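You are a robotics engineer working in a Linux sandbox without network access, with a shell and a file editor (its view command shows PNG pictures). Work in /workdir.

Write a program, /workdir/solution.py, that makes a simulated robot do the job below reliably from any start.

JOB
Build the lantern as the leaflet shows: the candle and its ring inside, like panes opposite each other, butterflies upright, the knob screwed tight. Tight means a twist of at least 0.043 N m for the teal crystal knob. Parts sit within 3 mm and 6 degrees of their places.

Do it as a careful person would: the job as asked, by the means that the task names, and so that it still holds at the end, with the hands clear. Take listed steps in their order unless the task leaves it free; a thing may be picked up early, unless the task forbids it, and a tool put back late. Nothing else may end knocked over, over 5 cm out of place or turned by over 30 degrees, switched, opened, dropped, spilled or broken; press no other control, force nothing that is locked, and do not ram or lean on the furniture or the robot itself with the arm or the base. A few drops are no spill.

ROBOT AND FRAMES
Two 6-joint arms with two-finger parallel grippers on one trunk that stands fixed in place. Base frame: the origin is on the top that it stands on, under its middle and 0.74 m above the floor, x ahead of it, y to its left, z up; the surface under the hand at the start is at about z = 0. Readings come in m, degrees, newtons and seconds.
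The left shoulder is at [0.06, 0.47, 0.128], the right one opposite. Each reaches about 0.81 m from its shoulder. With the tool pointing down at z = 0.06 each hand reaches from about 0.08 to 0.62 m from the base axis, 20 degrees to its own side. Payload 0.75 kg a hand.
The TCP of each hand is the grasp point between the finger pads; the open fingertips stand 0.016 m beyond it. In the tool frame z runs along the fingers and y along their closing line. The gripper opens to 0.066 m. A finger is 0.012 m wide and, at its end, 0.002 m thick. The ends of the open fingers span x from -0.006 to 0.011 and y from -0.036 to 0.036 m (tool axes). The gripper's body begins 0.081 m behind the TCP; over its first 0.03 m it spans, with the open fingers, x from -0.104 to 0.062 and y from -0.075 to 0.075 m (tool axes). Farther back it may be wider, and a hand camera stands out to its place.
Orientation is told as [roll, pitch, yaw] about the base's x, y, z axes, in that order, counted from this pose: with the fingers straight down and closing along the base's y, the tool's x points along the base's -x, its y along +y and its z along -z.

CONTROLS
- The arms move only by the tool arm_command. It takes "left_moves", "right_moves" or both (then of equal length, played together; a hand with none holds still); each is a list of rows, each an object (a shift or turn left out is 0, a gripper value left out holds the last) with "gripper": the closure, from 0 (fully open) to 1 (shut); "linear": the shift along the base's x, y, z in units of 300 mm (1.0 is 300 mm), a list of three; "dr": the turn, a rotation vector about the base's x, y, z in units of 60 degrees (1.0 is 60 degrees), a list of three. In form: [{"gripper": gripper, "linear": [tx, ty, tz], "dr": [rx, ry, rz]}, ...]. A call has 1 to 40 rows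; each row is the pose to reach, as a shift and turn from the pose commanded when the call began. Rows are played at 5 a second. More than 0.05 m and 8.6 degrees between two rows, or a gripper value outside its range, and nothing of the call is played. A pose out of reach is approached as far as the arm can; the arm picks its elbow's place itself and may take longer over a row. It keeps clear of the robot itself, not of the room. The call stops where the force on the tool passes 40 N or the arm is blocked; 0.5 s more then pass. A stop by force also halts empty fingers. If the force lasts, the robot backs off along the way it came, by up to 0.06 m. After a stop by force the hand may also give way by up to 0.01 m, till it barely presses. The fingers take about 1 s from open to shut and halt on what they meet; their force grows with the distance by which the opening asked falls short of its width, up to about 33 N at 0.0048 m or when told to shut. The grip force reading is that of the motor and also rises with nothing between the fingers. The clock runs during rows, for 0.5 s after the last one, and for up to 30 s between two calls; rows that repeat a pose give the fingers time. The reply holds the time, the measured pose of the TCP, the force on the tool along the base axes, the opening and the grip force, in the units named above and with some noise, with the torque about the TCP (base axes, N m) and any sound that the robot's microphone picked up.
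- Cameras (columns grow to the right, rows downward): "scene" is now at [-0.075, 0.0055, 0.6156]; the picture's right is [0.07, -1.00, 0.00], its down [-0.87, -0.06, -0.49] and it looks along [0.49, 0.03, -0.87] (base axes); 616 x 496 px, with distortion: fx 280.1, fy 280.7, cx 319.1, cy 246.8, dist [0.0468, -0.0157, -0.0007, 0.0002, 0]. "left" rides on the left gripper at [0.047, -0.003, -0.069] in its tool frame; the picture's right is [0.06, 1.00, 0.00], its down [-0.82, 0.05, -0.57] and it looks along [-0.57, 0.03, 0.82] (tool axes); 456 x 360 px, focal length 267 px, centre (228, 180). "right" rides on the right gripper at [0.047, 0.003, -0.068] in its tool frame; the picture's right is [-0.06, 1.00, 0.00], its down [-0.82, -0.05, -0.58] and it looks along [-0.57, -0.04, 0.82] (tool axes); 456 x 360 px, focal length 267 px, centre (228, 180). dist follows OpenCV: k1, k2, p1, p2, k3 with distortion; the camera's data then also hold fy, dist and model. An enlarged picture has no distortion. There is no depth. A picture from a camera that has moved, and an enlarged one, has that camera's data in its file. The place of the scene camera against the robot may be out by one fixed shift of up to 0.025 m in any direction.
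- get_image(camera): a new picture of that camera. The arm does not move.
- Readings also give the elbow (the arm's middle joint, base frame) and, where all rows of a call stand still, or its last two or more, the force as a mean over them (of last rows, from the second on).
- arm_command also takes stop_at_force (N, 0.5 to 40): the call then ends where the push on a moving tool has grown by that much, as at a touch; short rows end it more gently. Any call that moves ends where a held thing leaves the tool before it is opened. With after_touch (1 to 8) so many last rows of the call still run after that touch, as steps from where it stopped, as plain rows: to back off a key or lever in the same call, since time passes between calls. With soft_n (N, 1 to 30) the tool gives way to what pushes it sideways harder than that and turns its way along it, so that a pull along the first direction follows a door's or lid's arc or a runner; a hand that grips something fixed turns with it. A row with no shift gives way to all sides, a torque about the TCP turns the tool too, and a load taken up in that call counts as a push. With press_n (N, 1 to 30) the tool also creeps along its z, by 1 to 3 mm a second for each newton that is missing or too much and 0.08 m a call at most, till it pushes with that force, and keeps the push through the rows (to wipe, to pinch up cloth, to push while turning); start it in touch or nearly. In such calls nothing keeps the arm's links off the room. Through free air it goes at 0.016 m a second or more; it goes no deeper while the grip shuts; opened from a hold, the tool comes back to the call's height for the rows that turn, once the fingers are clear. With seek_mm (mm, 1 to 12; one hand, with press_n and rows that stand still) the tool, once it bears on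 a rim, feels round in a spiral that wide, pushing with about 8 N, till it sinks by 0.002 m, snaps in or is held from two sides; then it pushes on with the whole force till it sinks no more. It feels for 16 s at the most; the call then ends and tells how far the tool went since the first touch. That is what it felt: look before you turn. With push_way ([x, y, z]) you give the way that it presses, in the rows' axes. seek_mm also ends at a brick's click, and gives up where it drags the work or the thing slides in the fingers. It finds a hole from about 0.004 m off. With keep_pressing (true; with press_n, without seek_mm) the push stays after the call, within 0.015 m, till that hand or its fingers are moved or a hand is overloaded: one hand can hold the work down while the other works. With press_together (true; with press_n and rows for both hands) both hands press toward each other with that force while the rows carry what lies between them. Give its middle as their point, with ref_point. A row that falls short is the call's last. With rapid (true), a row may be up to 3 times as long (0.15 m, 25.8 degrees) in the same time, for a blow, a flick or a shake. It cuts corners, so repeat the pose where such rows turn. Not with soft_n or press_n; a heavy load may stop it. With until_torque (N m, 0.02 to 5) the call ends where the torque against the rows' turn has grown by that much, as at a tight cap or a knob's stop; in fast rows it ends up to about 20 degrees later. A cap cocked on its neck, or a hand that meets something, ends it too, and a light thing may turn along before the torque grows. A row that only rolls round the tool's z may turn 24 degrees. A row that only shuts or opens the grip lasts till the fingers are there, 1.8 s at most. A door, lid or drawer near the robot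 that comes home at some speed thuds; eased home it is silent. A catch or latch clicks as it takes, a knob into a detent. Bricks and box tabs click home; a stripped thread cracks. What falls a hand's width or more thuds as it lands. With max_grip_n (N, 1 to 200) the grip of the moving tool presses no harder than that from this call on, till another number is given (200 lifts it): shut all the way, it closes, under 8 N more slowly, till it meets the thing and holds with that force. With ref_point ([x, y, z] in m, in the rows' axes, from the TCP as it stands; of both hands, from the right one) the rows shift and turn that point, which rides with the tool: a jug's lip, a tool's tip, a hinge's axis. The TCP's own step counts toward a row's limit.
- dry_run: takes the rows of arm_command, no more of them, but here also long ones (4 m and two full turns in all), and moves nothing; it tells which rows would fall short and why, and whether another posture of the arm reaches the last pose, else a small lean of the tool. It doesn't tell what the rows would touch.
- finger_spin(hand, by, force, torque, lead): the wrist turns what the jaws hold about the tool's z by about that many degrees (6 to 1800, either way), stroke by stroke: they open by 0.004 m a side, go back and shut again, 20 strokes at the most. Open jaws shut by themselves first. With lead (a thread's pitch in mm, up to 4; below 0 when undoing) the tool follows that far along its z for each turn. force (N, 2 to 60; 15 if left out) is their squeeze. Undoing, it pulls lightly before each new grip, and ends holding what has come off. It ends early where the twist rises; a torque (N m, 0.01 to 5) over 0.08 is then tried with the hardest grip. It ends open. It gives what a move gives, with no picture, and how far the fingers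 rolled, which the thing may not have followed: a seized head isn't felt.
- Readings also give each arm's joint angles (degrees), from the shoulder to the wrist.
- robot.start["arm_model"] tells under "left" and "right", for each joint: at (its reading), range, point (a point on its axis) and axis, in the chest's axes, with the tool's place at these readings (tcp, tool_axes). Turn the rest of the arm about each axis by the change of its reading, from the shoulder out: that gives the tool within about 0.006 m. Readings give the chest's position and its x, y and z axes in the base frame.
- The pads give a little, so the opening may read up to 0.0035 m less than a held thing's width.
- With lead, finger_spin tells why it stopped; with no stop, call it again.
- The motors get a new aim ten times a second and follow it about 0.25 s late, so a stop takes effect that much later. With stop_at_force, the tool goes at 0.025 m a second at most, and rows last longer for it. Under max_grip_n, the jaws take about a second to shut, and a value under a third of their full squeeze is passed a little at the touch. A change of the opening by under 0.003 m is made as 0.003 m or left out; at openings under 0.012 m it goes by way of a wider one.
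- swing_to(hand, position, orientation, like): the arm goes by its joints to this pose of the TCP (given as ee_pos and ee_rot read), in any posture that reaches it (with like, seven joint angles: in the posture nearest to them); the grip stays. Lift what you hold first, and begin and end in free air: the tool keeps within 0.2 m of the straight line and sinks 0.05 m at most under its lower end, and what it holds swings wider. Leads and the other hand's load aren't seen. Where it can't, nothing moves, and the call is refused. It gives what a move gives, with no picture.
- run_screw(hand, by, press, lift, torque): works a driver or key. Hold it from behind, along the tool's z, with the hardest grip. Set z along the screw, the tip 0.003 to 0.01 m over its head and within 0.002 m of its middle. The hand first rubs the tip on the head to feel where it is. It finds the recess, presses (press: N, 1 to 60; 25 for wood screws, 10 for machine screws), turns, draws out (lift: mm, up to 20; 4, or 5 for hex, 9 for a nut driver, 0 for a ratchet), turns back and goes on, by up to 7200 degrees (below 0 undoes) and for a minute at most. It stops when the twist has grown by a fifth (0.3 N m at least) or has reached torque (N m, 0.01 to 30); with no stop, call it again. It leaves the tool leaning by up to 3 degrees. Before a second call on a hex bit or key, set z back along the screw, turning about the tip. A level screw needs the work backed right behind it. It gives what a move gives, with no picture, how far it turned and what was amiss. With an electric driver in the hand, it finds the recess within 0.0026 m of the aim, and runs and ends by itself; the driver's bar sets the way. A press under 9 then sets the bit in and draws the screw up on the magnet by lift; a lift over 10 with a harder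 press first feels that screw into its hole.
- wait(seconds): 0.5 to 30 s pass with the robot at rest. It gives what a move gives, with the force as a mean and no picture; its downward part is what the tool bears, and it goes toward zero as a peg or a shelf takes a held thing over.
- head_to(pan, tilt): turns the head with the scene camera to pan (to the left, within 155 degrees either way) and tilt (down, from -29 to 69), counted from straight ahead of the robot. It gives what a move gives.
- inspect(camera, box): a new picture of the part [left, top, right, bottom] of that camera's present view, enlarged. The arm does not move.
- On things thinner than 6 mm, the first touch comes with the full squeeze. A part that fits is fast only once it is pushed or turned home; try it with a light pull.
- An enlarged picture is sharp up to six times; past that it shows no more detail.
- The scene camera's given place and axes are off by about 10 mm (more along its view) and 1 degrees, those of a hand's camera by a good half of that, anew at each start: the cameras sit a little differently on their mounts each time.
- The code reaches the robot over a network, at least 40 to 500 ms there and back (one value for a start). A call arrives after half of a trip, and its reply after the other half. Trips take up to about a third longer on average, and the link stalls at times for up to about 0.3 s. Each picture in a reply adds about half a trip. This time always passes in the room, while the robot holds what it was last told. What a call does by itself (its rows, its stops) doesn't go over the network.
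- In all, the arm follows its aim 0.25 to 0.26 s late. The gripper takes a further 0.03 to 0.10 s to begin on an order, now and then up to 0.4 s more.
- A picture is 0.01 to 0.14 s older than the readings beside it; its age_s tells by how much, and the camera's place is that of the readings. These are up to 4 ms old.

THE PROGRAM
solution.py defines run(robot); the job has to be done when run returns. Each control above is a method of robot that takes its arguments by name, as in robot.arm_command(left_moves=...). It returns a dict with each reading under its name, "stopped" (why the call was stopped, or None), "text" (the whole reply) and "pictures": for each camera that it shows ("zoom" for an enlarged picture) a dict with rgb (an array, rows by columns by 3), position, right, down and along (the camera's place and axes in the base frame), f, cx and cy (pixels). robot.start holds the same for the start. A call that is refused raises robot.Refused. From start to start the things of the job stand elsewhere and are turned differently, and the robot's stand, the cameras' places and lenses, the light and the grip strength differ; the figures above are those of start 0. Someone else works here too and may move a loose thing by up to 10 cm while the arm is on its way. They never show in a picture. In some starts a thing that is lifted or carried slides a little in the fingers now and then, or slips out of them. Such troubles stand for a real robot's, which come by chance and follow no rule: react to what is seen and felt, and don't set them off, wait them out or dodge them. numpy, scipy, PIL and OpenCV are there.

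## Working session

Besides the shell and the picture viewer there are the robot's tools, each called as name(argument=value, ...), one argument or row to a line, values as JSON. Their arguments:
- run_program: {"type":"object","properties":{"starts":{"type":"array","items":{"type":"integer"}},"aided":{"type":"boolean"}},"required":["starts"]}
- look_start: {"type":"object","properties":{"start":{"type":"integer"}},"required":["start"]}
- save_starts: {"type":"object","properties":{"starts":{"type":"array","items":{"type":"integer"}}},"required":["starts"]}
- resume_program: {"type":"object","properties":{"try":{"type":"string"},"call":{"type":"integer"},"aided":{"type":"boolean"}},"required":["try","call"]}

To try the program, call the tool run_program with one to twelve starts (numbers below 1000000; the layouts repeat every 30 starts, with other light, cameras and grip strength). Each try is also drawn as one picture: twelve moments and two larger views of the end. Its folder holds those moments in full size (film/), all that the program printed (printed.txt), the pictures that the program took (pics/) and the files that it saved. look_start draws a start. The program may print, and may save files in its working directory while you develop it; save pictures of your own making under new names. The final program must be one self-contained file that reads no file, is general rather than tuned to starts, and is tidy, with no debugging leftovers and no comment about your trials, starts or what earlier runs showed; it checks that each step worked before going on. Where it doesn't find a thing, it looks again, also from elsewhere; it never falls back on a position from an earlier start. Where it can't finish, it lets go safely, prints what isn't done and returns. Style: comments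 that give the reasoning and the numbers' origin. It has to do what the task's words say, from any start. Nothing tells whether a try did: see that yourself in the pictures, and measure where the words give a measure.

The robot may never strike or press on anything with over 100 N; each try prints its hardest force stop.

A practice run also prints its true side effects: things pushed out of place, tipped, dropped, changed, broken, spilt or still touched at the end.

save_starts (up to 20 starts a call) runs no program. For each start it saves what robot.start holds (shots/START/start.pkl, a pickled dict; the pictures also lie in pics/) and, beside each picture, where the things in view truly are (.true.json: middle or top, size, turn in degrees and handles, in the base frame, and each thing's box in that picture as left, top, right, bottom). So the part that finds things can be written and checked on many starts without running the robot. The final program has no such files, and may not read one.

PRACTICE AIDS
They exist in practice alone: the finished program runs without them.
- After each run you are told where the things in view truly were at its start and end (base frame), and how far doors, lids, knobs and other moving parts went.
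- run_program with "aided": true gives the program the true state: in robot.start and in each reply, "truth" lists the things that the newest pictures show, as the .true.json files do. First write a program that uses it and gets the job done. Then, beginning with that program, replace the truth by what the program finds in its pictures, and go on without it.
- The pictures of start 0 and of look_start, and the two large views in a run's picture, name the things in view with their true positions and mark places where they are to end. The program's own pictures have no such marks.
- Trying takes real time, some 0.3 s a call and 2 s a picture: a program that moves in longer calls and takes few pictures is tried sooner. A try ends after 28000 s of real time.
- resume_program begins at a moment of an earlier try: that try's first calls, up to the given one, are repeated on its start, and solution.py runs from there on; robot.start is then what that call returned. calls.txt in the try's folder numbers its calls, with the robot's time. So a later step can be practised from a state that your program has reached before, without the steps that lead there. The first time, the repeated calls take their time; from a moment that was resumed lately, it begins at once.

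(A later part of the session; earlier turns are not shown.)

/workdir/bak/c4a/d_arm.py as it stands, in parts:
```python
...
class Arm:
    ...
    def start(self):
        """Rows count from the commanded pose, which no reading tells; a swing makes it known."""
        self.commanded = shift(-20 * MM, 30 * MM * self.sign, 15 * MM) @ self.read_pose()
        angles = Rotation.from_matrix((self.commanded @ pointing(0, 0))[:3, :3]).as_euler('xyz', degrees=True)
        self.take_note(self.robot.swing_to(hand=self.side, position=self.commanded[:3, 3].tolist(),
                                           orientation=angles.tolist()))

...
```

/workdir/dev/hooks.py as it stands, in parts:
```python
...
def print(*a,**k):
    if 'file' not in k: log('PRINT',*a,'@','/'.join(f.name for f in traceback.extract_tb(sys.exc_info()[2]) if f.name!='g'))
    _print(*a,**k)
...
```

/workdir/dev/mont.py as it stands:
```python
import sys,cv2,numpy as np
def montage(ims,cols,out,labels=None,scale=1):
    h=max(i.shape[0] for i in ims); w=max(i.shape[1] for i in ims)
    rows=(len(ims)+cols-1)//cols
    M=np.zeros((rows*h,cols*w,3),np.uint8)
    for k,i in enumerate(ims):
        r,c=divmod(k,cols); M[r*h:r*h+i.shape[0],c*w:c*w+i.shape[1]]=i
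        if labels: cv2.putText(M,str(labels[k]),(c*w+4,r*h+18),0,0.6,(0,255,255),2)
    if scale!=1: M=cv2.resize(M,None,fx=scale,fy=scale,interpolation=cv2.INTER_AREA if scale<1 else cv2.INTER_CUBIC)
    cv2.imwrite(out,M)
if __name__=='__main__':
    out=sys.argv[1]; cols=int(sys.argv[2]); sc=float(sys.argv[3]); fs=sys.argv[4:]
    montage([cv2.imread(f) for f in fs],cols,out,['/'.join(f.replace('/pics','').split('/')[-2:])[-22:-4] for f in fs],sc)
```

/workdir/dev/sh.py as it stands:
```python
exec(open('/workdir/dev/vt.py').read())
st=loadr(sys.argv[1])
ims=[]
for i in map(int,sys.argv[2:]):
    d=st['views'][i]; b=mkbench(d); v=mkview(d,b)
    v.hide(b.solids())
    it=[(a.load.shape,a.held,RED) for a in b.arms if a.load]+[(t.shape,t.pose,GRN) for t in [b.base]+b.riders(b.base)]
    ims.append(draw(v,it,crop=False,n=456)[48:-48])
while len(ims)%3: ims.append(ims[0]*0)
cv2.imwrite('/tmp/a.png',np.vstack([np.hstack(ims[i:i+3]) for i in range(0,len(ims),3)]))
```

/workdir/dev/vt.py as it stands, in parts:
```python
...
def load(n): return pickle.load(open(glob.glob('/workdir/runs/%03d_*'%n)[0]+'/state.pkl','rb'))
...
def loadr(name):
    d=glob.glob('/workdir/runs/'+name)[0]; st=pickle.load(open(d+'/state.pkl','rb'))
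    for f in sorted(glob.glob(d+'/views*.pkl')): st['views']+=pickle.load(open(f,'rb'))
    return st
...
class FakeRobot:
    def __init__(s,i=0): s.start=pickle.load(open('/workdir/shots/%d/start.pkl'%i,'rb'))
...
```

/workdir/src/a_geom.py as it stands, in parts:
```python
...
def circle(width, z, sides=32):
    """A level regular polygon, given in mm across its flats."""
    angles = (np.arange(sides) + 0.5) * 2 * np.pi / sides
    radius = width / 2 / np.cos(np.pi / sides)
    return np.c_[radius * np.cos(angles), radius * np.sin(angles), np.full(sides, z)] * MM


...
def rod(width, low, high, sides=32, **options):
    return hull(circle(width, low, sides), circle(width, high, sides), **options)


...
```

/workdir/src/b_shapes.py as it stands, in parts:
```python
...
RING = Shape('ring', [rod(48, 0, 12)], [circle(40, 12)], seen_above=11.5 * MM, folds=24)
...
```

run_program(
  starts=[4,19,8,12,24,1,21,25,27,28,46,73],
  aided=true,
)

```text
start 4: the program ran to its end; ended at 1402 s after 715 calls; force stops 0; side effects: none; picture: runs/038_start4/film.png
truly, at the start (base frame, m): lantern base middle [0.287, -0.057, 0.021], turned -168.0 degrees; cream votive candle middle [0.001, 0.1, 0.037], turned 22.0 degrees; gold candle ring middle [0.104, -0.048, 0.014], turned -153.0 degrees; lantern post middle [0.201, 0.09, 0.082], turned -90.0 degrees; butterfly pane middle [0.199, -0.19, 0.066], turned -90.0 degrees; lantern post middle [0.249, 0.09, 0.082], turned -90.0 degrees; teal pane middle [0.295, -0.19, 0.066], turned -90.0 degrees; lantern post middle [0.297, 0.09, 0.082], turned -90.0 degrees; butterfly pane middle [0.247, -0.19, 0.066], turned -90.0 degrees; lantern post middle [0.345, 0.09, 0.082], turned -90.0 degrees;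 teal pane middle [0.343, -0.19, 0.066], turned -90.0 degrees; lantern roof middle [0.347, 0.27, 0.033], turned -128.0 degrees; teal crystal knob middle [0.231, -0.325, 0.022], turned -87.0 degrees; pane rack middle [0.273, -0.19, 0.02], turned -90.0 degrees; post rack middle [0.273, 0.09, 0.019], turned -90.0 degrees; green project board middle [0.223, -0.035, 0.004], turned -90.0 degrees
truly, at the end (base frame, m): lantern base middle [0.261, -0.035, 0.021], turned -165.0 degrees; lantern post middle [0.23, -0.089, 0.079], turned -164.0 degrees; butterfly pane middle [0.218, -0.047, 0.08], turned -75.0 degrees; lantern post middle [0.207, -0.003, 0.079], turned -165.0 degrees; teal pane middle [0.249, 0.008, 0.08], turned -165.0 degrees; lantern post middle [0.293, 0.019, 0.079], turned -167.0 degrees; lantern post middle [0.315, -0.067, 0.079], turned -75.0 degrees; teal pane middle [0.273, -0.078, 0.08], turned -165.0 degrees; lantern roof middle [0.261, -0.035, 0.159], turned -165.0 degrees; teal crystal knob middle [0.261, -0.035, 0.191], turned -74.0 degrees; pane rack middle [0.273, -0.191, 0.02], turned -90.0 degrees; post rack middle [0.273, 0.089, 0.019], turned -88.0 degrees; green project board middle [0.223, -0.035, 0.004], turned -90.0 degrees; leaflet middle [0.49, -0.035, 0.133], turned -90.0 degrees
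The lantern is built and its knob is tight.

start 19: the program ran to its end; ended at 1300 s after 668 calls; force stops 0; side effects: none; picture: runs/038_start19/film.png
truly, at the start (base frame, m): lantern base middle [0.237, -0.015, 0.021], turned 94.0 degrees; cream votive candle middle [0.115, 0.16, 0.045], turned -105.0 degrees; gold candle ring middle [0.096, 0.004, 0.014], turned -177.0 degrees; lantern post middle [0.201, 0.09, 0.082], turned -90.0 degrees; butterfly pane middle [0.199, -0.19, 0.066], turned -90.0 degrees; lantern post middle [0.249, 0.09, 0.082], turned -90.0 degrees; teal pane middle [0.295, -0.19, 0.066], turned -90.0 degrees; lantern post middle [0.297, 0.09, 0.082], turned -90.0 degrees; butterfly pane middle [0.247, -0.19, 0.066], turned -90.0 degrees; lantern post middle [0.345, 0.09, 0.082], turned -90.0 degrees; teal pane middle [0.343, -0.19, 0.066], turned -90.0 degrees; lantern roof middle [0.282, 0.249, 0.033], turned 82.0 degrees; teal crystal knob middle [0.278, -0.291, 0.022], turned 4.0 degrees; leaflet middle [0.49, -0.035, 0.133], turned -90.0 degrees; post rack middle [0.273, 0.09, 0.019], turned -90.0 degrees; pane rack middle [0.273, -0.19, 0.02], turned -90.0 degrees
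truly, at the end (base frame, m): lantern base middle [0.267, -0.043, 0.021], turned 105.0 degrees; lantern post middle [0.235, -0.097, 0.079], turned -75.0 degrees; butterfly pane middle [0.224, -0.055, 0.08], turned -75.0 degrees; lantern post middle [0.321, -0.075, 0.079], turned -165.0 degrees; teal pane middle [0.255, 0.0, 0.08], turned -165.0 degrees; lantern post middle [0.213, -0.012, 0.079], turned -165.0 degrees; lantern post middle [0.298, 0.011, 0.079], turned -165.0 degrees; teal pane middle [0.278, -0.086, 0.08], turned -165.0 degrees; lantern roof middle [0.267, -0.043, 0.159], turned 15.0 degrees; teal crystal knob middle [0.267, -0.043, 0.191], turned -75.0 degrees; pane rack middle [0.272, -0.19, 0.02], turned -90.0 degrees; post rack middle [0.273, 0.085, 0.019], turned -91.0 degrees; green project board middle [0.223, -0.035, 0.004], turned -90.0 degrees; leaflet middle [0.49, -0.035, 0.133], turned -90.0 degrees
Trying again, as the right arm stopped in row 9 (right hand): the held thing left the tool; the commanded pose is now the measured one.
The lantern is built and its knob is tight.

start 8: the program ran to its end; ended at 1666 s after 782 calls; force stops 0; side effects: none; picture: runs/038_start8/film.png
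truly, at the start (base frame, m): lantern base middle [0.314, -0.042, 0.021], turned 136.0 degrees; cream votive candle middle [0.093, 0.05, 0.037], turned -55.0 degrees; gold candle ring middle [0.153, -0.194, 0.014], turned -153.0 degrees; lantern post middle [0.251, 0.09, 0.082], turned -90.0 degrees; butterfly pane middle [0.249, -0.19, 0.066], turned -90.0 degrees; lantern post middle [0.299, 0.09, 0.082], turned -90.0 degrees; teal pane middle [0.345, -0.19, 0.066], turned -90.0 degrees; lantern post middle [0.347, 0.09, 0.082], turned -90.0 degrees; butterfly pane middle [0.297, -0.19, 0.066], turned -90.0 degrees; lantern post middle [0.395, 0.09, 0.082], turned -90.0 degrees; teal pane middle [0.393, -0.19, 0.066], turned -90.0 degrees; lantern roof middle [0.348, 0.272, 0.033], turned 36.0 degrees; teal crystal knob middle [0.262, -0.304, 0.022], turned -104.0 degrees; post rack middle [0.323, 0.09, 0.019], turned -90.0 degrees; green project board middle [0.273, -0.035, 0.004], turned -90.0 degrees; leaflet middle [0.54, -0.035, 0.133], turned -90.0 degrees
truly, at the end (base frame, m): lantern base middle [0.267, -0.044, 0.021], turned -165.0 degrees; lantern post middle [0.235, -0.098, 0.079], turned -75.0 degrees; butterfly pane middle [0.224, -0.055, 0.08], turned -75.0 degrees; lantern post middle [0.212, -0.013, 0.079], turned -165.0 degrees; teal pane middle [0.254, -0.001, 0.08], turned -165.0 degrees; lantern post middle [0.298, 0.01, 0.079], turned -166.0 degrees; teal pane middle [0.277, -0.086, 0.08], turned -165.0 degrees; lantern roof middle [0.266, -0.043, 0.159], turned -75.0 degrees; teal crystal knob middle [0.266, -0.043, 0.191], turned -75.0 degrees; pane rack middle [0.322, -0.19, 0.02], turned -90.0 degrees; post rack middle [0.322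, 0.09, 0.019], turned -90.0 degrees; green project board middle [0.273, -0.035, 0.004], turned -90.0 degrees; leaflet middle [0.54, -0.035, 0.133], turned -90.0 degrees
The lantern is built and its knob is tight.

start 12: the program ran to its end; ended at 1314 s after 670 calls; force stops 0; side effects: none; picture: runs/038_start12/film.png
truly, at the start (base frame, m): lantern base middle [0.247, -0.047, 0.021], turned 103.0 degrees; cream votive candle middle [0.014, 0.174, 0.019], turned 85.0 degrees; gold candle ring middle [0.124, -0.235, 0.014], turned 86.0 degrees; lantern post middle [0.199, 0.101, 0.082], turned -90.0 degrees; butterfly pane middle [0.197, -0.179, 0.066], turned -90.0 degrees; lantern post middle [0.247, 0.101, 0.082], turned -90.0 degrees; teal pane middle [0.293, -0.179, 0.066], turned -90.0 degrees; lantern post middle [0.295, 0.101, 0.082], turned -90.0 degrees; butterfly pane middle [0.245, -0.179, 0.066], turned -90.0 degrees; lantern post middle [0.343, 0.101, 0.082], turned -90.0 degrees; teal pane middle [0.341, -0.179, 0.066], turned -90.0 degrees; lantern roof middle [0.239, 0.313, 0.032], turned -17.0 degrees; teal crystal knob middle [0.34, -0.297, 0.022], turned -84.0 degrees; post rack middle [0.271, 0.101, 0.019], turned -90.0 degrees; pane rack middle [0.271, -0.179, 0.02], turned -90.0 degrees; green project board middle [0.221, -0.024, 0.004], turned -90.0 degrees
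truly, at the end (base frame, m): lantern base middle [0.267, -0.033, 0.021], turned 104.0 degrees; lantern post middle [0.214, -0.001, 0.079], turned -77.0 degrees; butterfly pane middle [0.224, -0.044, 0.08], turned -76.0 degrees; lantern post middle [0.321, -0.065, 0.079], turned -167.0 degrees; lantern post middle [0.235, -0.086, 0.079], turned -76.0 degrees; lantern post middle [0.299, 0.02, 0.079], turned -166.0 degrees; teal pane middle [0.277, -0.076, 0.08], turned -166.0 degrees; lantern roof middle [0.267, -0.033, 0.159], turned 14.0 degrees; teal crystal knob middle [0.267, -0.033, 0.191], turned -75.0 degrees; pane rack middle [0.271, -0.179, 0.02], turned -90.0 degrees; post rack middle [0.271, 0.1, 0.019], turned -89.0 degrees; leaflet middle [0.49, -0.035, 0.133], turned -90.0 degrees; green project board middle [0.221, -0.023, 0.004], turned -90.0 degrees
The lantern is built and its knob is tight.

start 24: the program ran to its end; ended at 1327 s after 620 calls; force stops 0; side effects: none; picture: runs/038_start24/film.png
truly, at the start (base frame, m): lantern base middle [0.264, -0.048, 0.021], turned 178.0 degrees; cream votive candle middle [0.175, 0.176, 0.045], turned -74.0 degrees; gold candle ring middle [0.101, -0.209, 0.014], turned -89.0 degrees; lantern post middle [0.201, 0.09, 0.082], turned -90.0 degrees; butterfly pane middle [0.199, -0.19, 0.066], turned -90.0 degrees; lantern post middle [0.249, 0.09, 0.082], turned -90.0 degrees; teal pane middle [0.295, -0.19, 0.066], turned -90.0 degrees; lantern post middle [0.297, 0.09, 0.082], turned -90.0 degrees; butterfly pane middle [0.247, -0.19, 0.066], turned -90.0 degrees; lantern post middle [0.345, 0.09, 0.082], turned -90.0 degrees; teal pane middle [0.343, -0.19, 0.066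], turned -90.0 degrees; lantern roof middle [0.326, 0.293, 0.032], turned -133.0 degrees; teal crystal knob middle [0.267, -0.352, 0.022], turned 85.0 degrees; leaflet middle [0.49, -0.035, 0.133], turned -90.0 degrees; post rack middle [0.273, 0.09, 0.019], turned -90.0 degrees; green project board middle [0.223, -0.035, 0.004], turned -90.0 degrees
truly, at the end (base frame, m): lantern base middle [0.267, -0.041, 0.021], turned -165.0 degrees; lantern post middle [0.213, -0.01, 0.079], turned -74.0 degrees; butterfly pane middle [0.224, -0.053, 0.08], turned -74.0 degrees; teal pane middle [0.254, 0.002, 0.08], turned -164.0 degrees; lantern post middle [0.236, -0.095, 0.079], turned -74.0 degrees; lantern post middle [0.298, 0.013, 0.079], turned -165.0 degrees; teal pane middle [0.278, -0.084, 0.08], turned -164.0 degrees; lantern roof middle [0.267, -0.041, 0.159], turned 106.0 degrees; teal crystal knob middle [0.267, -0.041, 0.191], turned -72.0 degrees; pane rack middle [0.273, -0.19, 0.02], turned -90.0 degrees; post rack middle [0.273, 0.091, 0.019], turned -90.0 degrees; green project board middle [0.223, -0.035, 0.004], turned -90.0 degrees; leaflet middle [0.49, -0.035, 0.133], turned -90.0 degrees
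The lantern is built and its knob is tight.

start 1: the program ran to its end; ended at 1601 s after 773 calls; force stops 0; side effects: none; picture: runs/038_start1/film.png
truly, at the start (base frame, m): lantern base middle [0.247, -0.047, 0.021], turned -43.0 degrees; cream votive candle middle [0.096, 0.1, 0.045], turned -79.0 degrees; gold candle ring middle [0.102, -0.108, 0.014], turned 4.0 degrees; lantern post middle [0.201, 0.09, 0.082], turned -90.0 degrees; butterfly pane middle [0.199, -0.19, 0.066], turned -90.0 degrees; lantern post middle [0.249, 0.09, 0.082], turned -90.0 degrees; teal pane middle [0.295, -0.19, 0.066], turned -90.0 degrees; lantern post middle [0.297, 0.09, 0.082], turned -90.0 degrees; butterfly pane middle [0.247, -0.19, 0.066], turned -90.0 degrees; lantern post middle [0.345, 0.09, 0.082], turned -90.0 degrees; teal pane middle [0.343, -0.19, 0.066], turned -90.0 degrees; lantern roof middle [0.247, 0.281, 0.033], turned -23.0 degrees; teal crystal knob middle [0.223, -0.278, 0.022], turned -45.0 degrees; leaflet middle [0.49, -0.035, 0.133], turned -90.0 degrees; post rack middle [0.273, 0.09, 0.019], turned -90.0 degrees; green project board middle [0.223, -0.035, 0.004], turned -90.0 degrees
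truly, at the end (base frame, m): lantern base middle [0.26, -0.043, 0.021], turned 10.0 degrees; lantern post middle [0.224, -0.094, 0.079], turned -81.0 degrees; lantern post middle [0.311, -0.079, 0.079], turned -171.0 degrees; lantern post middle [0.209, -0.007, 0.079], turned -171.0 degrees; butterfly pane middle [0.216, -0.051, 0.08], turned -81.0 degrees; lantern post middle [0.296, 0.008, 0.079], turned -171.0 degrees; teal pane middle [0.267, -0.087, 0.08], turned -170.0 degrees; lantern roof middle [0.26, -0.043, 0.159], turned 10.0 degrees; teal crystal knob middle [0.26, -0.043, 0.191], turned -80.0 degrees; pane rack middle [0.272, -0.191, 0.02], turned -90.0 degrees; post rack middle [0.275, 0.088, 0.019], turned -90.0 degrees; green project board middle [0.223, -0.035, 0.004], turned -90.0 degrees; leaflet middle [0.49, -0.035, 0.133], turned -90.0 degrees
Trying again, as the candle is not where it should be.
The lantern is built and its knob is tight.

start 21: the program ran to its end; ended at 1568 s after 821 calls; force stops 0; side effects: none; picture: runs/038_start21/film.png
truly, at the start (base frame, m): lantern base middle [0.233, -0.017, 0.021], turned -80.0 degrees; cream votive candle middle [0.102, 0.154, 0.045], turned -122.0 degrees; gold candle ring middle [0.074, -0.193, 0.014], turned 146.0 degrees; lantern post middle [0.201, 0.09, 0.082], turned -90.0 degrees; butterfly pane middle [0.199, -0.19, 0.066], turned -90.0 degrees; lantern post middle [0.249, 0.09, 0.082], turned -90.0 degrees; teal pane middle [0.295, -0.19, 0.066], turned -90.0 degrees; lantern post middle [0.297, 0.09, 0.082], turned -90.0 degrees; butterfly pane middle [0.247, -0.19, 0.066], turned -90.0 degrees; lantern post middle [0.345, 0.09, 0.082],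 turned -90.0 degrees; teal pane middle [0.343, -0.19, 0.066], turned -90.0 degrees; lantern roof middle [0.328, 0.265, 0.033], turned 28.0 degrees; teal crystal knob middle [0.28, -0.33, 0.022], turned 30.0 degrees; pane rack middle [0.273, -0.19, 0.02], turned -90.0 degrees; post rack middle [0.273, 0.09, 0.019], turned -90.0 degrees; leaflet middle [0.49, -0.035, 0.133], turned -90.0 degrees
truly, at the end (base frame, m): lantern base middle [0.268, -0.042, 0.021], turned -76.0 degrees; lantern post middle [0.236, -0.096, 0.079], turned -76.0 degrees; butterfly pane middle [0.225, -0.054, 0.08], turned -75.0 degrees; lantern post middle [0.214, -0.011, 0.079], turned -165.0 degrees; lantern post middle [0.299, 0.011, 0.079], turned -165.0 degrees; lantern post middle [0.321, -0.074, 0.079], turned -77.0 degrees; teal pane middle [0.278, -0.084, 0.08], turned -166.0 degrees; lantern roof middle [0.267, -0.043, 0.159], turned -76.0 degrees; teal crystal knob middle [0.267, -0.043, 0.191], turned -76.0 degrees; pane rack middle [0.272, -0.191, 0.02], turned -90.0 degrees; post rack middle [0.271, 0.091, 0.019], turned -89.0 degrees; green project board middle [0.223, -0.035, 0.004], turned -90.0 degrees; leaflet middle [0.49, -0.035, 0.133], turned -90.0 degrees
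Trying again, as the post rack is not where it should be.
The lantern is built and its knob is tight.

start 25: the program ran to its end; ended at 1614 s after 669 calls; force stops 0; side effects: none; picture: runs/038_start25/film.png
truly, at the start (base frame, m): lantern base middle [0.245, -0.03, 0.021], turned -153.0 degrees; cream votive candle middle [0.157, 0.229, 0.045], turned 108.0 degrees; gold candle ring middle [0.089, -0.233, 0.014], turned -177.0 degrees; lantern post middle [0.201, 0.09, 0.082], turned -90.0 degrees; butterfly pane middle [0.199, -0.19, 0.066], turned -90.0 degrees; lantern post middle [0.249, 0.09, 0.082], turned -90.0 degrees; teal pane middle [0.295, -0.19, 0.066], turned -90.0 degrees; lantern post middle [0.297, 0.09, 0.082], turned -90.0 degrees; butterfly pane middle [0.247, -0.19, 0.066], turned -90.0 degrees; lantern post middle [0.345, 0.09, 0.082], turned -90.0 degrees; teal pane middle [0.343, -0.19, 0.066], turned -90.0 degrees; lantern roof middle [0.329, 0.266, 0.033], turned 75.0 degrees; teal crystal knob middle [0.255, -0.275, 0.022], turned 106.0 degrees; leaflet middle [0.49, -0.035, 0.133], turned -90.0 degrees; pane rack middle [0.273, -0.19, 0.02], turned -90.0 degrees; post rack middle [0.273, 0.09, 0.019], turned -90.0 degrees
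truly, at the end (base frame, m): lantern base middle [0.267, -0.044, 0.021], turned -79.0 degrees; lantern post middle [0.216, -0.009, 0.079], turned -79.0 degrees; butterfly pane middle [0.224, -0.053, 0.08], turned -79.0 degrees; teal pane middle [0.259, -0.001, 0.08], turned -169.0 degrees; lantern post middle [0.232, -0.096, 0.079], turned -79.0 degrees; lantern post middle [0.303, 0.007, 0.079], turned -171.0 degrees; teal pane middle [0.276, -0.088, 0.08], turned -169.0 degrees; lantern roof middle [0.267, -0.044, 0.159], turned 101.0 degrees; teal crystal knob middle [0.267, -0.044, 0.191], turned -79.0 degrees; pane rack middle [0.273, -0.19, 0.02], turned -90.0 degrees; post rack middle [0.272, 0.091, 0.019], turned -90.0 degrees; green project board middle [0.223, -0.035, 0.004], turned -90.0 degrees; leaflet middle [0.49, -0.035, 0.133], turned -90.0 degrees
The lantern is built and its knob is tight.

start 27: the program ran to its end; ended at 136 s after 39 calls; force stops 0; side effects: none; picture: runs/038_start27/film.png
truly, at the start (base frame, m): lantern base middle [0.217, -0.019, 0.021], turned -77.0 degrees; cream votive candle middle [0.124, 0.215, 0.045], turned -21.0 degrees; gold candle ring middle [0.129, -0.219, 0.014], turned -61.0 degrees; lantern post middle [0.201, 0.09, 0.082], turned -90.0 degrees; butterfly pane middle [0.199, -0.19, 0.066], turned -90.0 degrees; lantern post middle [0.249, 0.09, 0.082], turned -90.0 degrees; teal pane middle [0.295, -0.19, 0.066], turned -90.0 degrees; lantern post middle [0.297, 0.09, 0.082], turned -90.0 degrees; butterfly pane middle [0.247, -0.19, 0.066], turned -90.0 degrees; lantern post middle [0.345, 0.09, 0.082], turned -90.0 degrees; teal pane middle [0.343, -0.19, 0.066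], turned -90.0 degrees; lantern roof middle [0.285, 0.274, 0.033], turned 117.0 degrees; teal crystal knob middle [0.201, -0.332, 0.022], turned 93.0 degrees; leaflet middle [0.5, -0.02, 0.133], turned -89.0 degrees; post rack middle [0.273, 0.09, 0.019], turned -90.0 degrees; pane rack middle [0.273, -0.19, 0.02], turned -90.0 degrees
truly, at the end (base frame, m): lantern base middle [0.217, -0.019, 0.021], turned -77.0 degrees; cream votive candle middle [0.124, 0.215, 0.045], turned -21.0 degrees; gold candle ring middle [0.129, -0.219, 0.014], turned -61.0 degrees; lantern post middle [0.201, 0.09, 0.082], turned -90.0 degrees; butterfly pane middle [0.199, -0.19, 0.066], turned -90.0 degrees; lantern post middle [0.249, 0.09, 0.082], turned -90.0 degrees; teal pane middle [0.295, -0.19, 0.066], turned -90.0 degrees; lantern post middle [0.297, 0.09, 0.082], turned -90.0 degrees; butterfly pane middle [0.247, -0.19, 0.066], turned -90.0 degrees; lantern post middle [0.345, 0.09, 0.082], turned -90.0 degrees; teal pane middle [0.343, -0.19, 0.066], turned -90.0 degrees; lantern roof middle [0.285, 0.274, 0.033], turned 117.0 degrees; teal crystal knob middle [0.201, -0.332, 0.022], turned 93.0 degrees; leaflet middle [0.5, -0.02, 0.133], turned -89.0 degrees; post rack middle [0.273, 0.09, 0.019], turned -90.0 degrees; green project board middle [0.223, -0.035, 0.004], turned -90.0 degrees
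Trying again, as there is no free way for the left arm.
Trying again, as there is no free way for the left arm.
Trying again, as there is no free way for the left arm.
Trying again, as there is no free way for the left arm.
Trying again, as there is no free way for the left arm.
Trying again, as there is no free way for the left arm.
Trying again, as there is no free way for the left arm.
Trying again, as there is no free way for the left arm.
Giving up, as there is no free way for the left arm. Not fitted: candle, ring, post, post, post, post, butterfly pane, butterfly pane, teal pane, teal pane, roof, knob. The knob is not tight.

start 28: the program ran to its end; ended at 1269 s after 593 calls; force stops 0; side effects: none; picture: runs/038_start28/film.png
truly, at the start (base frame, m): lantern base middle [0.325, -0.075, 0.021], turned 8.0 degrees; cream votive candle middle [0.204, 0.156, 0.045], turned -93.0 degrees; gold candle ring middle [0.206, -0.177, 0.014], turned -167.0 degrees; lantern post middle [0.299, 0.069, 0.082], turned -90.0 degrees; butterfly pane middle [0.295, -0.211, 0.066], turned -90.0 degrees; lantern post middle [0.347, 0.069, 0.082], turned -90.0 degrees; teal pane middle [0.391, -0.212, 0.066], turned -90.0 degrees; lantern post middle [0.395, 0.068, 0.082], turned -90.0 degrees; butterfly pane middle [0.343, -0.211, 0.066], turned -90.0 degrees; lantern post middle [0.443, 0.068, 0.082], turned -90.0 degrees; teal pane middle [0.439, -0.212, 0.066], turned -90.0 degrees; lantern roof middle [0.326, 0.201, 0.033], turned -7.0 degrees; teal crystal knob middle [0.345, -0.35, 0.022], turned 161.0 degrees; post rack middle [0.371, 0.068, 0.019], turned -90.0 degrees; green project board middle [0.32, -0.056, 0.004], turned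 -90.0 degrees; leaflet middle [0.59, -0.035, 0.133], turned -90.0 degrees
truly, at the end (base frame, m): lantern base middle [0.269, -0.057, 0.021], turned 14.0 degrees; butterfly pane middle [0.225, -0.067, 0.08], turned -76.0 degrees; lantern post middle [0.301, -0.004, 0.079], turned -167.0 degrees; lantern post middle [0.215, -0.025, 0.079], turned -167.0 degrees; lantern post middle [0.236, -0.11, 0.079], turned -76.0 degrees; teal pane middle [0.278, -0.1, 0.08], turned -167.0 degrees; lantern roof middle [0.268, -0.057, 0.159], turned 14.0 degrees; teal crystal knob middle [0.268, -0.057, 0.191], turned -76.0 degrees; pane rack middle [0.368, -0.212, 0.02], turned -91.0 degrees; post rack middle [0.371, 0.068, 0.019], turned -90.0 degrees; green project board middle [0.32, -0.056, 0.004], turned -90.0 degrees
The lantern is built and its knob is tight.

start 46: the program ran to its end; ended at 1490 s after 747 calls; force stops 0; side effects: none; picture: runs/038_start46/film.png
truly, at the start (base frame, m): lantern base middle [0.356, -0.03, 0.021], turned -133.0 degrees; cream votive candle middle [0.22, 0.116, 0.045], turned 149.0 degrees; gold candle ring middle [0.219, -0.016, 0.014], turned 75.0 degrees; lantern post middle [0.301, 0.09, 0.082], turned -90.0 degrees; butterfly pane middle [0.299, -0.19, 0.066], turned -90.0 degrees; lantern post middle [0.349, 0.09, 0.082], turned -90.0 degrees; teal pane middle [0.395, -0.19, 0.066], turned -90.0 degrees; lantern post middle [0.397, 0.09, 0.082], turned -90.0 degrees; butterfly pane middle [0.347, -0.19, 0.066], turned -90.0 degrees; lantern post middle [0.445, 0.09, 0.082], turned -90.0 degrees; teal pane middle [0.443, -0.19, 0.066], turned -90.0 degrees; lantern roof middle [0.406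, 0.267, 0.033], turned 62.0 degrees; teal crystal knob middle [0.461, -0.292, 0.022], turned -3.0 degrees; pane rack middle [0.373, -0.19, 0.02], turned -90.0 degrees; post rack middle [0.373, 0.09, 0.019], turned -90.0 degrees; green project board middle [0.323, -0.035, 0.004], turned -90.0 degrees
truly, at the end (base frame, m): lantern base middle [0.266, -0.039, 0.021], turned -79.0 degrees; lantern post middle [0.317, -0.074, 0.079], turned -80.0 degrees; lantern post middle [0.301, 0.013, 0.079], turned -169.0 degrees; lantern post middle [0.215, -0.004, 0.079], turned -169.0 degrees; butterfly pane middle [0.223, -0.048, 0.08], turned -79.0 degrees; lantern post middle [0.231, -0.091, 0.079], turned -79.0 degrees; teal pane middle [0.273, -0.082, 0.08], turned -169.0 degrees; lantern roof middle [0.266, -0.039, 0.159], turned 101.0 degrees; teal crystal knob middle [0.266, -0.039, 0.191], turned -76.0 degrees; pane rack middle [0.372, -0.19, 0.02], turned -90.0 degrees; post rack middle [0.37, 0.091, 0.019], turned -90.0 degrees; green project board middle [0.323, -0.035, 0.004], turned -90.0 degrees
The lantern is built and its knob is tight.

start 73: the program ran to its end; ended at 1479 s after 707 calls; force stops 0; side effects: none; picture: runs/038_start73/film.png
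truly, at the start (base frame, m): lantern base middle [0.46, -0.112, 0.021], turned -98.0 degrees; cream votive candle middle [0.104, -0.02, 0.037], turned 94.0 degrees; gold candle ring middle [0.223, -0.288, 0.014], turned 98.0 degrees; lantern post middle [0.351, 0.04, 0.082], turned -90.0 degrees; butterfly pane middle [0.349, -0.24, 0.066], turned -90.0 degrees; lantern post middle [0.399, 0.04, 0.082], turned -90.0 degrees; teal pane middle [0.445, -0.24, 0.066], turned -90.0 degrees; lantern post middle [0.447, 0.04, 0.082], turned -90.0 degrees; butterfly pane middle [0.397, -0.24, 0.066], turned -90.0 degrees; lantern post middle [0.495, 0.04, 0.082], turned -90.0 degrees; teal pane middle [0.493, -0.24, 0.066], turned -90.0 degrees; lantern roof middle [0.39, 0.246, 0.032], turned 67.0 degrees; teal crystal knob middle [0.394, -0.396, 0.022], turned 65.0 degrees; post rack middle [0.423, 0.04, 0.019], turned -90.0 degrees; green project board middle [0.373, -0.085, 0.004], turned -90.0 degrees; pane rack middle [0.423, -0.24, 0.02], turned -90.0 degrees
truly, at the end (base frame, m): lantern base middle [0.306, -0.078, 0.021], turned 3.0 degrees; lantern post middle [0.347, -0.032, 0.079], turned -177.0 degrees; butterfly pane middle [0.261, -0.081, 0.08], turned -87.0 degrees; teal pane middle [0.302, -0.034, 0.08], turned -177.0 degrees; lantern post middle [0.259, -0.037, 0.079], turned -176.0 degrees; lantern post middle [0.264, -0.124, 0.079], turned -178.0 degrees; lantern roof middle [0.305, -0.078, 0.159], turned -86.0 degrees; teal crystal knob middle [0.305, -0.078, 0.191], turned -86.0 degrees; pane rack middle [0.419, -0.24, 0.02], turned -91.0 degrees; green project board middle [0.371, -0.085, 0.004], turned -90.0 degrees; post rack middle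 [0.421, 0.04, 0.019], turned -90.0 degrees
Trying again, as the left arm stopped in row 6 (left hand): the held thing left the tool; the commanded pose is now the measured one.
The lantern is built and its knob is tight.
```

```bash
cd /workdir && mkdir -p bak/c7b && cp src/*.py bak/c7b/; dev/L 038_start27 | head -20; for r in runs/038_*; do echo "$(basename $r): $(grep 'enter .*False' $r/log.txt | awk '{printf "%s@%s ",$5,$1}') | $(grep -c 'line_up False' $r/log.txt) lineupF | $(grep 'TROUBLE' $r/log.txt | awk '{printf "%s@%s ",$4,$1}') | $(grep TEXT $r/log.txt | wc -l) text"; done; cat runs/038_*/log.txt | grep TEXT | cut -c17-130 | sed 's/[0-9.]\+/N/g' | sort | uniq -c | sort -rn | head
```

```text
6 PRINT Trying again, as there is no free way for the left arm. @ persist/calibrate/sight_base/travel
11 PRINT Trying again, as there is no free way for the left arm. @ persist/calibrate/sight_base/travel
16 PRINT Trying again, as there is no free way for the left arm. @ persist/calibrate/sight_base/travel
21 PRINT Trying again, as there is no free way for the left arm. @ persist/calibrate/sight_base/travel
25 PRINT Trying again, as there is no free way for the left arm. @ persist/calibrate/sight_base/travel
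30 PRINT Trying again, as there is no free way for the left arm. @ persist/calibrate/sight_base/travel
34 PRINT Trying again, as there is no free way for the left arm. @ persist/calibrate/sight_base/travel
39 PRINT Trying again, as there is no free way for the left arm. @ persist/calibrate/sight_base/travel
39 PRINT Giving up, as there is no free way for the left arm. Not fitted: candle, ring, post, post, post, post, butterfly
39 done
038_start1: candle@166 post@338  | 0 lineupF | eye_up@113  | 2 text
038_start12:  | 0 lineupF |  | 2 text
038_start19:  | 0 lineupF |  | 3 text
038_start21: ring@166 ring@180 ring@194 ring@215 ring@232 post@313 post@364 butterfly@503  | 0 lineupF | eye_up@264  | 2 text
038_start24: post@222  | 0 lineupF |  | 2 text
038_start25: ring@156 post@321 butterfly@424  | 0 lineupF |  | 2 text
038_start27:  | 0 lineupF |  | 0 text
038_start28:  | 0 lineupF |  | 2 text
038_start4: candle@138 candle@167 post@291 teal@512  | 0 lineupF |  | 2 text
038_start46: post@360 post@374 post@395  | 1 lineupF |  | 2 text
038_start73: candle@142 post@348  | 0 lineupF |  | 3 text
038_start8: candle@137 candle@160 post@242 post@263 post@309 post@327 post@349 teal@614  | 0 lineupF |  | 2 text
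     22 TEXT ['stopped in row N (right hand): the torque grew by the amount asked; the commanded pose is now the measured 
      1 TEXT ['stopped in row N (right hand): the held thing left the tool; the commanded pose is now the measured one']
      1 TEXT ['stopped in row N (left hand): the held thing left the tool; the commanded pose is now the measured one']
```

```bash
cd /workdir && cat > /tmp/t.py <<'EOF'
exec(open('/workdir/dev/vt.py').read())
st=loadr('038_start27')
for n,name,k,r in st['calls'][:12]:
    print(n,name,[a for a in k if 'moves' in a],r.get('left_joint angles'),r.get('left_ee_pos'),r.get('right_ee_pos'))
for d in st['views'][:2]: print(d['n'],d['side'],d['things'][1][2])
EOF
python /tmp/t.py; dev/L 038_start21 150 290
```

```text
1 swing_to [] [56.1, 47.2, 0.0, 16.8, 0.0, 117.3, 55.9] [0.3534, 0.0339, 0.2201] [0.3651, -0.3201, 0.226]
2 swing_to [] [56.1, 47.2, 0.0, 16.8, 0.0, 117.3, 55.9] [0.3532, 0.0339, 0.2195] [0.3652, -0.32, 0.2256]
3 arm_command ['right_moves'] [56.1, 47.3, 0.0, 16.8, 0.0, 117.3, 55.9] [0.3534, 0.0337, 0.2188] [0.2685, -0.3425, 0.2795]
4 arm_command ['right_moves'] [56.1, 47.3, 0.0, 16.8, 0.0, 117.3, 55.9] [0.3534, 0.0337, 0.2187] [0.3202, -0.094, 0.2361]
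5 get_image [] None None None
6 arm_command ['right_moves'] [56.1, 47.3, 0.0, 16.8, 0.0, 117.3, 55.9] [0.3534, 0.0337, 0.2187] [0.2703, -0.3403, 0.2791]
7 arm_command ['right_moves'] [56.1, 47.3, 0.0, 16.8, 0.0, 117.3, 55.9] [0.3534, 0.0337, 0.2187] [0.322, -0.0954, 0.2365]
8 arm_command ['right_moves'] [56.1, 47.3, 0.0, 16.8, 0.0, 117.3, 55.9] [0.3534, 0.0337, 0.2187] [0.3222, -0.0952, 0.2367]
9 get_image [] None None None
10 arm_command ['right_moves'] [56.1, 47.3, 0.0, 16.8, 0.0, 117.3, 55.9] [0.3534, 0.0337, 0.2187] [0.27, -0.3408, 0.2814]
11 arm_command ['right_moves'] [56.1, 47.3, 0.0, 16.8, 0.0, 117.3, 55.9] [0.3534, 0.0337, 0.2187] [0.2699, -0.341, 0.2814]
12 arm_command ['right_moves'] [56.1, 47.3, 0.0, 16.8, 0.0, 117.3, 55.9] [0.3534, 0.0337, 0.2187] [0.3209, -0.0961, 0.235]
5 right None
9 right [[ 0.96 -0.26  0.03  0.2 ]
 [ 0.26  0.97 -0.01 -0.03]
 [-0.03  0.02  1.    0.01]
 [ 0.    0.    0.    1.  ]]
151 register v45 0.79 -0.5 -0.2 0.5 | 0 -0.2 0.2 az 73
154 register v46 0.87 -0.3 -1.3 -0.5 | 0.1 -0.3 0.1 az 132
154 gauge 0.67 1.0 2.5 0 | 1.7 -0.4 0.1 TRUE(0.3 2.4 0.1) t0
163 line_up True -0.5 0.4 2.2 | -0.1 0.1 -0.4
166 lower 32 0.4 1.9 42.5 | 0.6 -0.2 -0.5
166 enter ring False
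169 register v47 0.79 -0.6 -0.6 0.3 | -0.1 -0.1 0.1 az 73
172 register v48 0.85 -0.3 -1.6 -0.4 | 0 -0.3 0.1 az 133
172 gauge 0.63 0.7 1.4 -0.8 | -4.8 1.2 0.1 TRUE(0.4 2.3 0.6) t11
177 line_up True 0 -0.4 2.8 | -0.2 0.3 0
180 lower 32 0.3 2.1 42.5 | 0.5 0.1 -0.1
180 enter ring False
183 register v49 0.81 -0.2 -0.3 0.1 | -0.4 0.1 0 az 74
186 register v50 0.81 -0.2 -1.1 -0.5 | -0.1 0.1 0 az 134
186 gauge 0.77 1.3 3.9 0.4 | -8.9 2.4 0.1 TRUE(0.3 -1.1 0) t7
191 line_up True -0.3 0.2 5.1 | 0.2 0 0
194 lower 32 1.1 2.4 45.2 | 0.7 -0.3 -0.2
194 enter ring False
197 register v51 0.79 -0.7 0 0.1 | -0.2 -0.2 0.2 az 73
200 register v52 0.86 0.1 -1.5 -0.5 | 0 -0.3 0.1 az 132
200 gauge 0.72 0.8 0.9 0.2 | -5.5 1.3 0.1 TRUE(0.1 2.1 0.4) t1
211 line_up True -0.1 -0.8 5.0 | 0 -0.1 -0.2
215 lower 32 0.2 0.4 40.3 | 0.7 -0.3 -0.4
215 enter ring False
218 register v53 0.82 -1.6 -1.3 -0.6 | -0.1 -0.1 0 az 54
221 register v54 0.80 -0.3 -0.9 0.2 | 0 -0.1 0.1 az 113
221 gauge 0.74 1.3 2.6 0.3 |-14.9 4.5 -0.1 TRUE(-0.1 0 0.3) t11
230 line_up True -0.1 -0.2 3.2 | 0.2 0 -0.1
232 lower 32 -0.2 0.4 46.0 | 0.9 -0.2 -0.2
232 enter ring False
235 register v55 0.83 -1.4 -1.1 -0.6 | -0.1 -0.1 0 az 53
237 register v56 0.80 -0.2 -1.0 -0.2 | 0 0 0.1 az 113
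237 gauge 0.77 1.0 2.0 0.3 |-14.5 4.1 0 TRUE(0.1 0.6 -0.2) t0
245 line_up True 0.1 0.1 5.2 | 0.1 -0.1 -0.1
250 lower 32 -0.7 -1.2 30.3 | 0 0 -0.1
251 register v57 0.83 -1.1 -0.5 0 | 0.1 -0.3 -0.1 az 53
251 gauge 0.74 -0.1 -0.2 -1.1 | 0.6 0 -0.1 TRUE(0.2 0.9 1.8) t2
251 seen_off [29.2 2.2 0.6]
253 lower 5 0.5 -0.3 5.7 | 0 -0.1 -0.3
255 lower -1 0.2 1.0 0.9 | 0.4 -0.1 0
256 register v58 0.85 -1.4 -1.0 -0.5 | -0.1 -0.1 -0.1 az 53
256 enter ring True
260 register v59 0.88 -0.6 -0.2 0.2 | -0.1 -0.2 0.1 az 74
260 stands_at ring True 0.74 -0.3 -0.7 -1.2 | 0.4 0 0.8
260 == post left cost 0.06 tilt 17 from (342.0 92.3 17.0) to (297.0 14.0 14.4) q [-60 21 83 -5 56 18]
264 eye_up TROUBLE v60 0.41
264 PRINT Trying again, as the post rack is not where it should be. @ persist/advance/fetch/pick/pick/reach_for/eye_up/eye_
274 confirm post rack (269.5 91.8 18.9) t0.2 TRUE(3.5 -1.8 0.1) t0 v65
274 == post left cost 0.06 tilt 17 from (293.5 91.9 16.9) to (297.0 14.0 14.4) q [-60 21 83 -5 56 18]
276 eye_up v66 0.66 -0.5 -0.3 -0.5 | -0.1 0.1 0.1 TRUE(3.9 -1.5 0.6) t0
278 line_up True -0.9 0.5 4.2 | 0.1 0.2 -0.1
281 picked 1.8 0.5 -1.4 | 0 0 -0.1 open 15.4
285 register v67 0.86 -0.6 0.3 0.2 | 0.1 -0.1 0 az -65
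288 register v68 0.84 0.3 -0.1 -0.3 | 0.2 -0.1 0 az -143
288 gauge 0.78 1.3 -0.3 0.4 | -0.2 0.1 -0.6 TRUE(-0.3 -0.2 -1.0) t0
```

```bash
cd /workdir && dev/L 038_start21 138 150; for r in runs/03[48]_*; do echo -n "$(basename $r) "; grep -A9 "== ring" $r/log.txt | grep "picked\|gauge" | sed 's/.*open/open/; s/.*gauge//; s/  */ /g; s/|.*TRUE/ TRUE/' | tr '\n' ' '; echo; done; python dev/sh.py 038_start21 45 46 49 55; python - <<'EOF'
import pickle,glob,numpy as np
E=[]
for f in glob.glob('/workdir/shots/*/start.pkl'):
    s=pickle.load(open(f,'rb')); E.append((int(f.split('/')[-2]),s['left_joint angles'][3],s['right_joint angles'][3]))
print(sorted(E))
EOF
```

```text
144 line_up True 1.8 -0.6 4.0 | 0.1 -0.3 -0.1
147 picked 0.5 -0.4 -0.1 | -0.2 -0.4 -0.4 open 46.5
034_start1 open 48.0  0.73 0.2 -0.9 0.5  TRUE(-5.6 -1.5 -0.6) t1 0.7s 
034_start12 open 48.2  0.78 -1.5 -0.4 -1.1  TRUE(2.7 0.6 1.5) t3 0.4s 
034_start14 open 47.6  0.82 -0.6 1.7 0.4  TRUE(5.3 -2.6 -0.3) t0 0.4s 
034_start16 open 46.8 open 47.5  0.69 -1.1 -1.8 -1.3  TRUE(2.9 4.1 0.7) t0 0.7s 
034_start17 open 48.1  0.82 0.6 1.4 0.0  TRUE(-0.4 3.2 -0.2) t1 0.4s 
034_start19 open 48.2  0.67 -0.4 0.8 0.4  TRUE(4.4 -1.2 0.2) t0 0.5s 
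034_start2 open 48.0  0.83 -0.6 1.0 -0.0  TRUE(3.6 2.8 0.2) t0 0.3s 
034_start22 open 48.2 open 48.2  0.82 -0.5 -0.1 -0.2  TRUE(1.2 -0.2 -0.3) t0 0.8s 
034_start24 open 46.7  0.83 -0.6 1.6 0.1  TRUE(4.1 -0.7 0.5) t1 0.5s 
034_start4 open 48.0  0.74 1.0 -1.5 -0.9  TRUE(-3.7 5.4 0.5) t0 0.4s 
034_start8 open 47.1 open 47.9  0.76 0.8 1.4 -0.3  TRUE(0.3 -1.5 -0.1) t0 0.3s 
034_start9 open 48.0  0.76 -1.3 0.9 0.5  TRUE(-1.9 1.5 -0.2) t1 0.4s 
038_start1 open 46.9  0.78 -1.2 -1.2 -0.1  TRUE(-1.4 0.9 0.1) t0 
038_start12 open 47.2  0.79 -0.9 0.6 -0.9  TRUE(-0.4 -0.4 -0.4) t0 
038_start19 open 48.2  0.64 0.1 -0.6 -0.4  TRUE(-0.9 -0.5 -0.5) t1 
038_start21 open 46.5  0.67 1.0 2.5 -0.0  TRUE(0.3 2.4 0.1) t0 
038_start24 open 46.7  0.75 -0.9 -0.3 -1.8  TRUE(0.1 0.9 -0.4) t3 
038_start25 open 46.9  0.72 -1.2 -1.1 -0.8  TRUE(0.5 3.1 0.3) t0 
038_start27 
038_start28 open 48.3  0.83 -0.3 0.4 -0.1  TRUE(-1.4 -0.1 0.0) t0 
038_start4 open 47.8  0.78 -0.4 -0.2 0.8  TRUE(0.2 0.1 -0.5) t0 
038_start46 open 46.7 open 46.7  0.81 0.5 0.3 -0.4  TRUE(0.2 0.1 -0.5) t0 
038_start73 open 47.0  0.84 0.5 -0.1 0.5  TRUE(1.6 -0.2 -0.6) t1 
038_start8 open 47.2  0.81 0.2 0.2 -0.4  TRUE(-1.2 0.9 0.3) t1 
[(0, 46.9, 78.5), (1, 35.0, 80.1), (2, 44.0, 94.2), (3, 46.6, 91.7), (4, 34.6, 90.6), (5, 13.2, 81.5), (6, 59.3, 80.1), (7, 44.8, 82.1), (8, 51.3, 80.5), (9, 45.0, 74.0), (10, 51.5, 83.3), (11, 45.7, 69.1), (12, 49.2, 81.9), (13, 41.3, 86.9), (14, 42.3, 84.4), (15, 40.4, 88.2), (16, 64.7, 92.1), (17, 43.4, 71.4), (18, 32.1, 84.0), (19, 44.3, 89.8), (20, 54.7, 73.5), (21, 30.4, 86.3), (22, 50.9, 81.5), (23, 42.7, 87.6), (24, 40.3, 88.1), (25, 27.3, 91.0), (26, 38.0, 94.7), (27, 16.5, 94.3), (28, 34.7, 85.1), (29, 58.7, 80.9), (30, 36.8, 74.7), (31, 32.7, 80.9), (32, 42.2, 82.3), (33, 52.0, 74.8), (34, 46.5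, 80.7), (35, 29.5, 73.0), (36, 58.2, 78.1), (37, 29.9, 85.6), (38, 43.4, 85.6), (39, 54.6, 81.1)]
```

View /tmp/a.png

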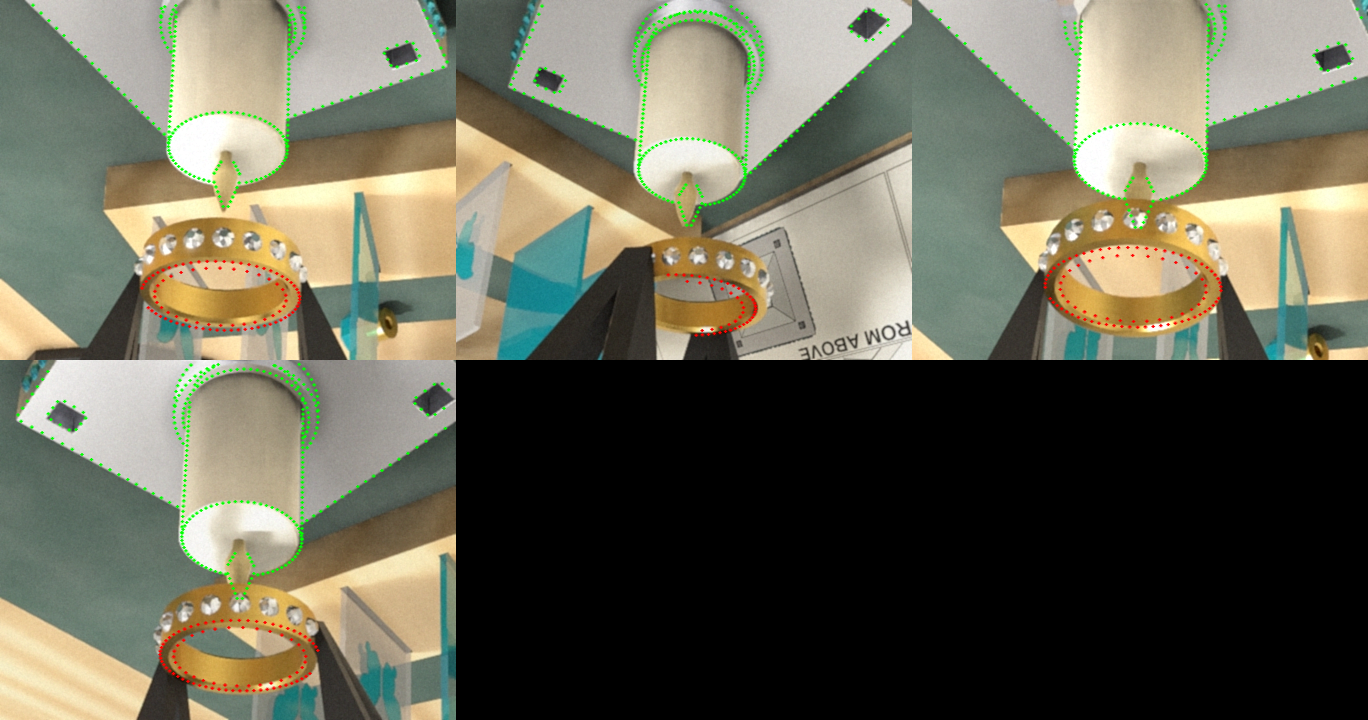

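```bash
cd /workdir && cat > dev/t_cases.py <<'EOF'
# collects the pairs of views used for gauging (and the holder's own view where recorded)
exec(open('/workdir/dev/vt.py').read())
out=[]
for f in sorted(glob.glob('/workdir/runs/0[3-9][0-9]*/state.pkl')):
    if f[14:17] in ('030','032','035','036','037'): continue
    V=loadr(f[14:-10])['views']
    for i,(a,b) in enumerate(zip(V,V[1:])):
        if all('look_across' in d['tag'] and any(d['load']) for d in (a,b)) and a['truth'] and not (out and out[-1][0]==f[14:-10] and out[-1][1]==i-1):
            b['own']=V[i+2] if i+2<len(V) and V[i+2]['tag'].endswith('gauge') else None
            out.append((f[14:-10],i,a,b))
print(len(out))
pickle.dump(out,open('/tmp/cases.pkl','wb'))
EOF
export OMP_NUM_THREADS=1; python dev/t_cases.py; python dev/t_gauge.py - ring | head -6
cat > /tmp/p2.py <<'EOF'
RING.__init__('ring', [rod(48, 0, 12)], [circle(40, 12)], folds=24)
EOF
python dev/t_gauge.py /tmp/p2.py ring | head -6
cat > /tmp/p3.py <<'EOF'
CLEARLY=0.0
EOF
python dev/t_gauge.py /tmp/p3.py ring | head -6
```

```text
536
ring   n 36 pre mean [-0.2 -0.1  0.5] mad [0.6 1.2 0.6] | post mean [0.  0.  0.6] sd [1.   1.02 0.56] max [3.1 4.3 2.5]
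031_start18 45 ring [-0.9  4.5  0.3] [2.8 4.3 2.5] [ 75. 136.] [-0.3  0.3 -0.1]
038_start25 45 ring [-1.6 -1.3  0.6] [-3.1 -0.6 -0.3] [ 73. 132.] [-0.2 -0.1  0.1]
038_start21 45 ring [-4.9 -0.  -0.1] [-2.4 -0.3 -0.1] [ 73. 132.] [ 1.7 -0.4  0.1]
034_start16 53 ring [-1.1 -1.   1. ] [-1.7 -1.   0.6] [94. 54.] [ 1.7 -0.2 -0.2]
033_start15 45 ring [0.2 1.7 0.7] [0.8 1.6 0.5] [ 74. 132.] [ 1.6 -0.6  0. ]
ring   n 36 pre mean [-0.2 -0.1  0.5] mad [0.6 1.2 0.6] | post mean [0.  0.1 0.7] sd [0.74 0.98 0.51] max [2.5 4.2 2. ]
031_start18 45 ring [-0.9  4.5  0.3] [1.8 4.2 2. ] [ 75. 136.] [-0.3  0.2 -0. ]
038_start21 45 ring [-4.9 -0.  -0.1] [-2.5 -0.6 -0.6] [ 73. 132.] [-0.2  0.1  0. ]
033_start15 45 ring [0.2 1.7 0.7] [0.9 1.7 0.7] [ 74. 132.] [ 1.4 -0.5  0. ]
038_start73 49 ring [-0.1  2.1  0.1] [-0.2  1.6  0.6] [136.  76.] [ 0.  -0.2  0.1]
038_start1 54 ring [ 1.4 -2.3 -0. ] [-0.3 -1.3  0.2] [ 72. 133.] [ 1.3 -0.7  0.1]
ring   n 36 pre mean [-0.2 -0.1  0.5] mad [0.6 1.2 0.6] | post mean [0.2 0.  0.6] sd [0.86 1.02 0.56] max [2.8 4.3 2.5]
031_start18 45 ring [-0.9  4.5  0.3] [2.8 4.3 2.5] [ 75. 136.] [-0.3  0.3 -0.1]
034_start16 53 ring [-1.1 -1.   1. ] [-2.8 -0.8 -0.3] [94. 54.] [ 2.5 -0.6 -0.2]
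033_start15 45 ring [0.2 1.7 0.7] [0.9 1.6 0.6] [ 74. 132.] [ 1.7 -0.6  0. ]
038_start73 49 ring [-0.1  2.1  0.1] [-0.1  1.6  0.6] [136.  76.] [ 0.2 -0.1  0.1]
038_start1 54 ring [ 1.4 -2.3 -0. ] [-0.4 -1.5 -0.2] [ 72. 133.] [ 2.  -0.7  0. ]
```

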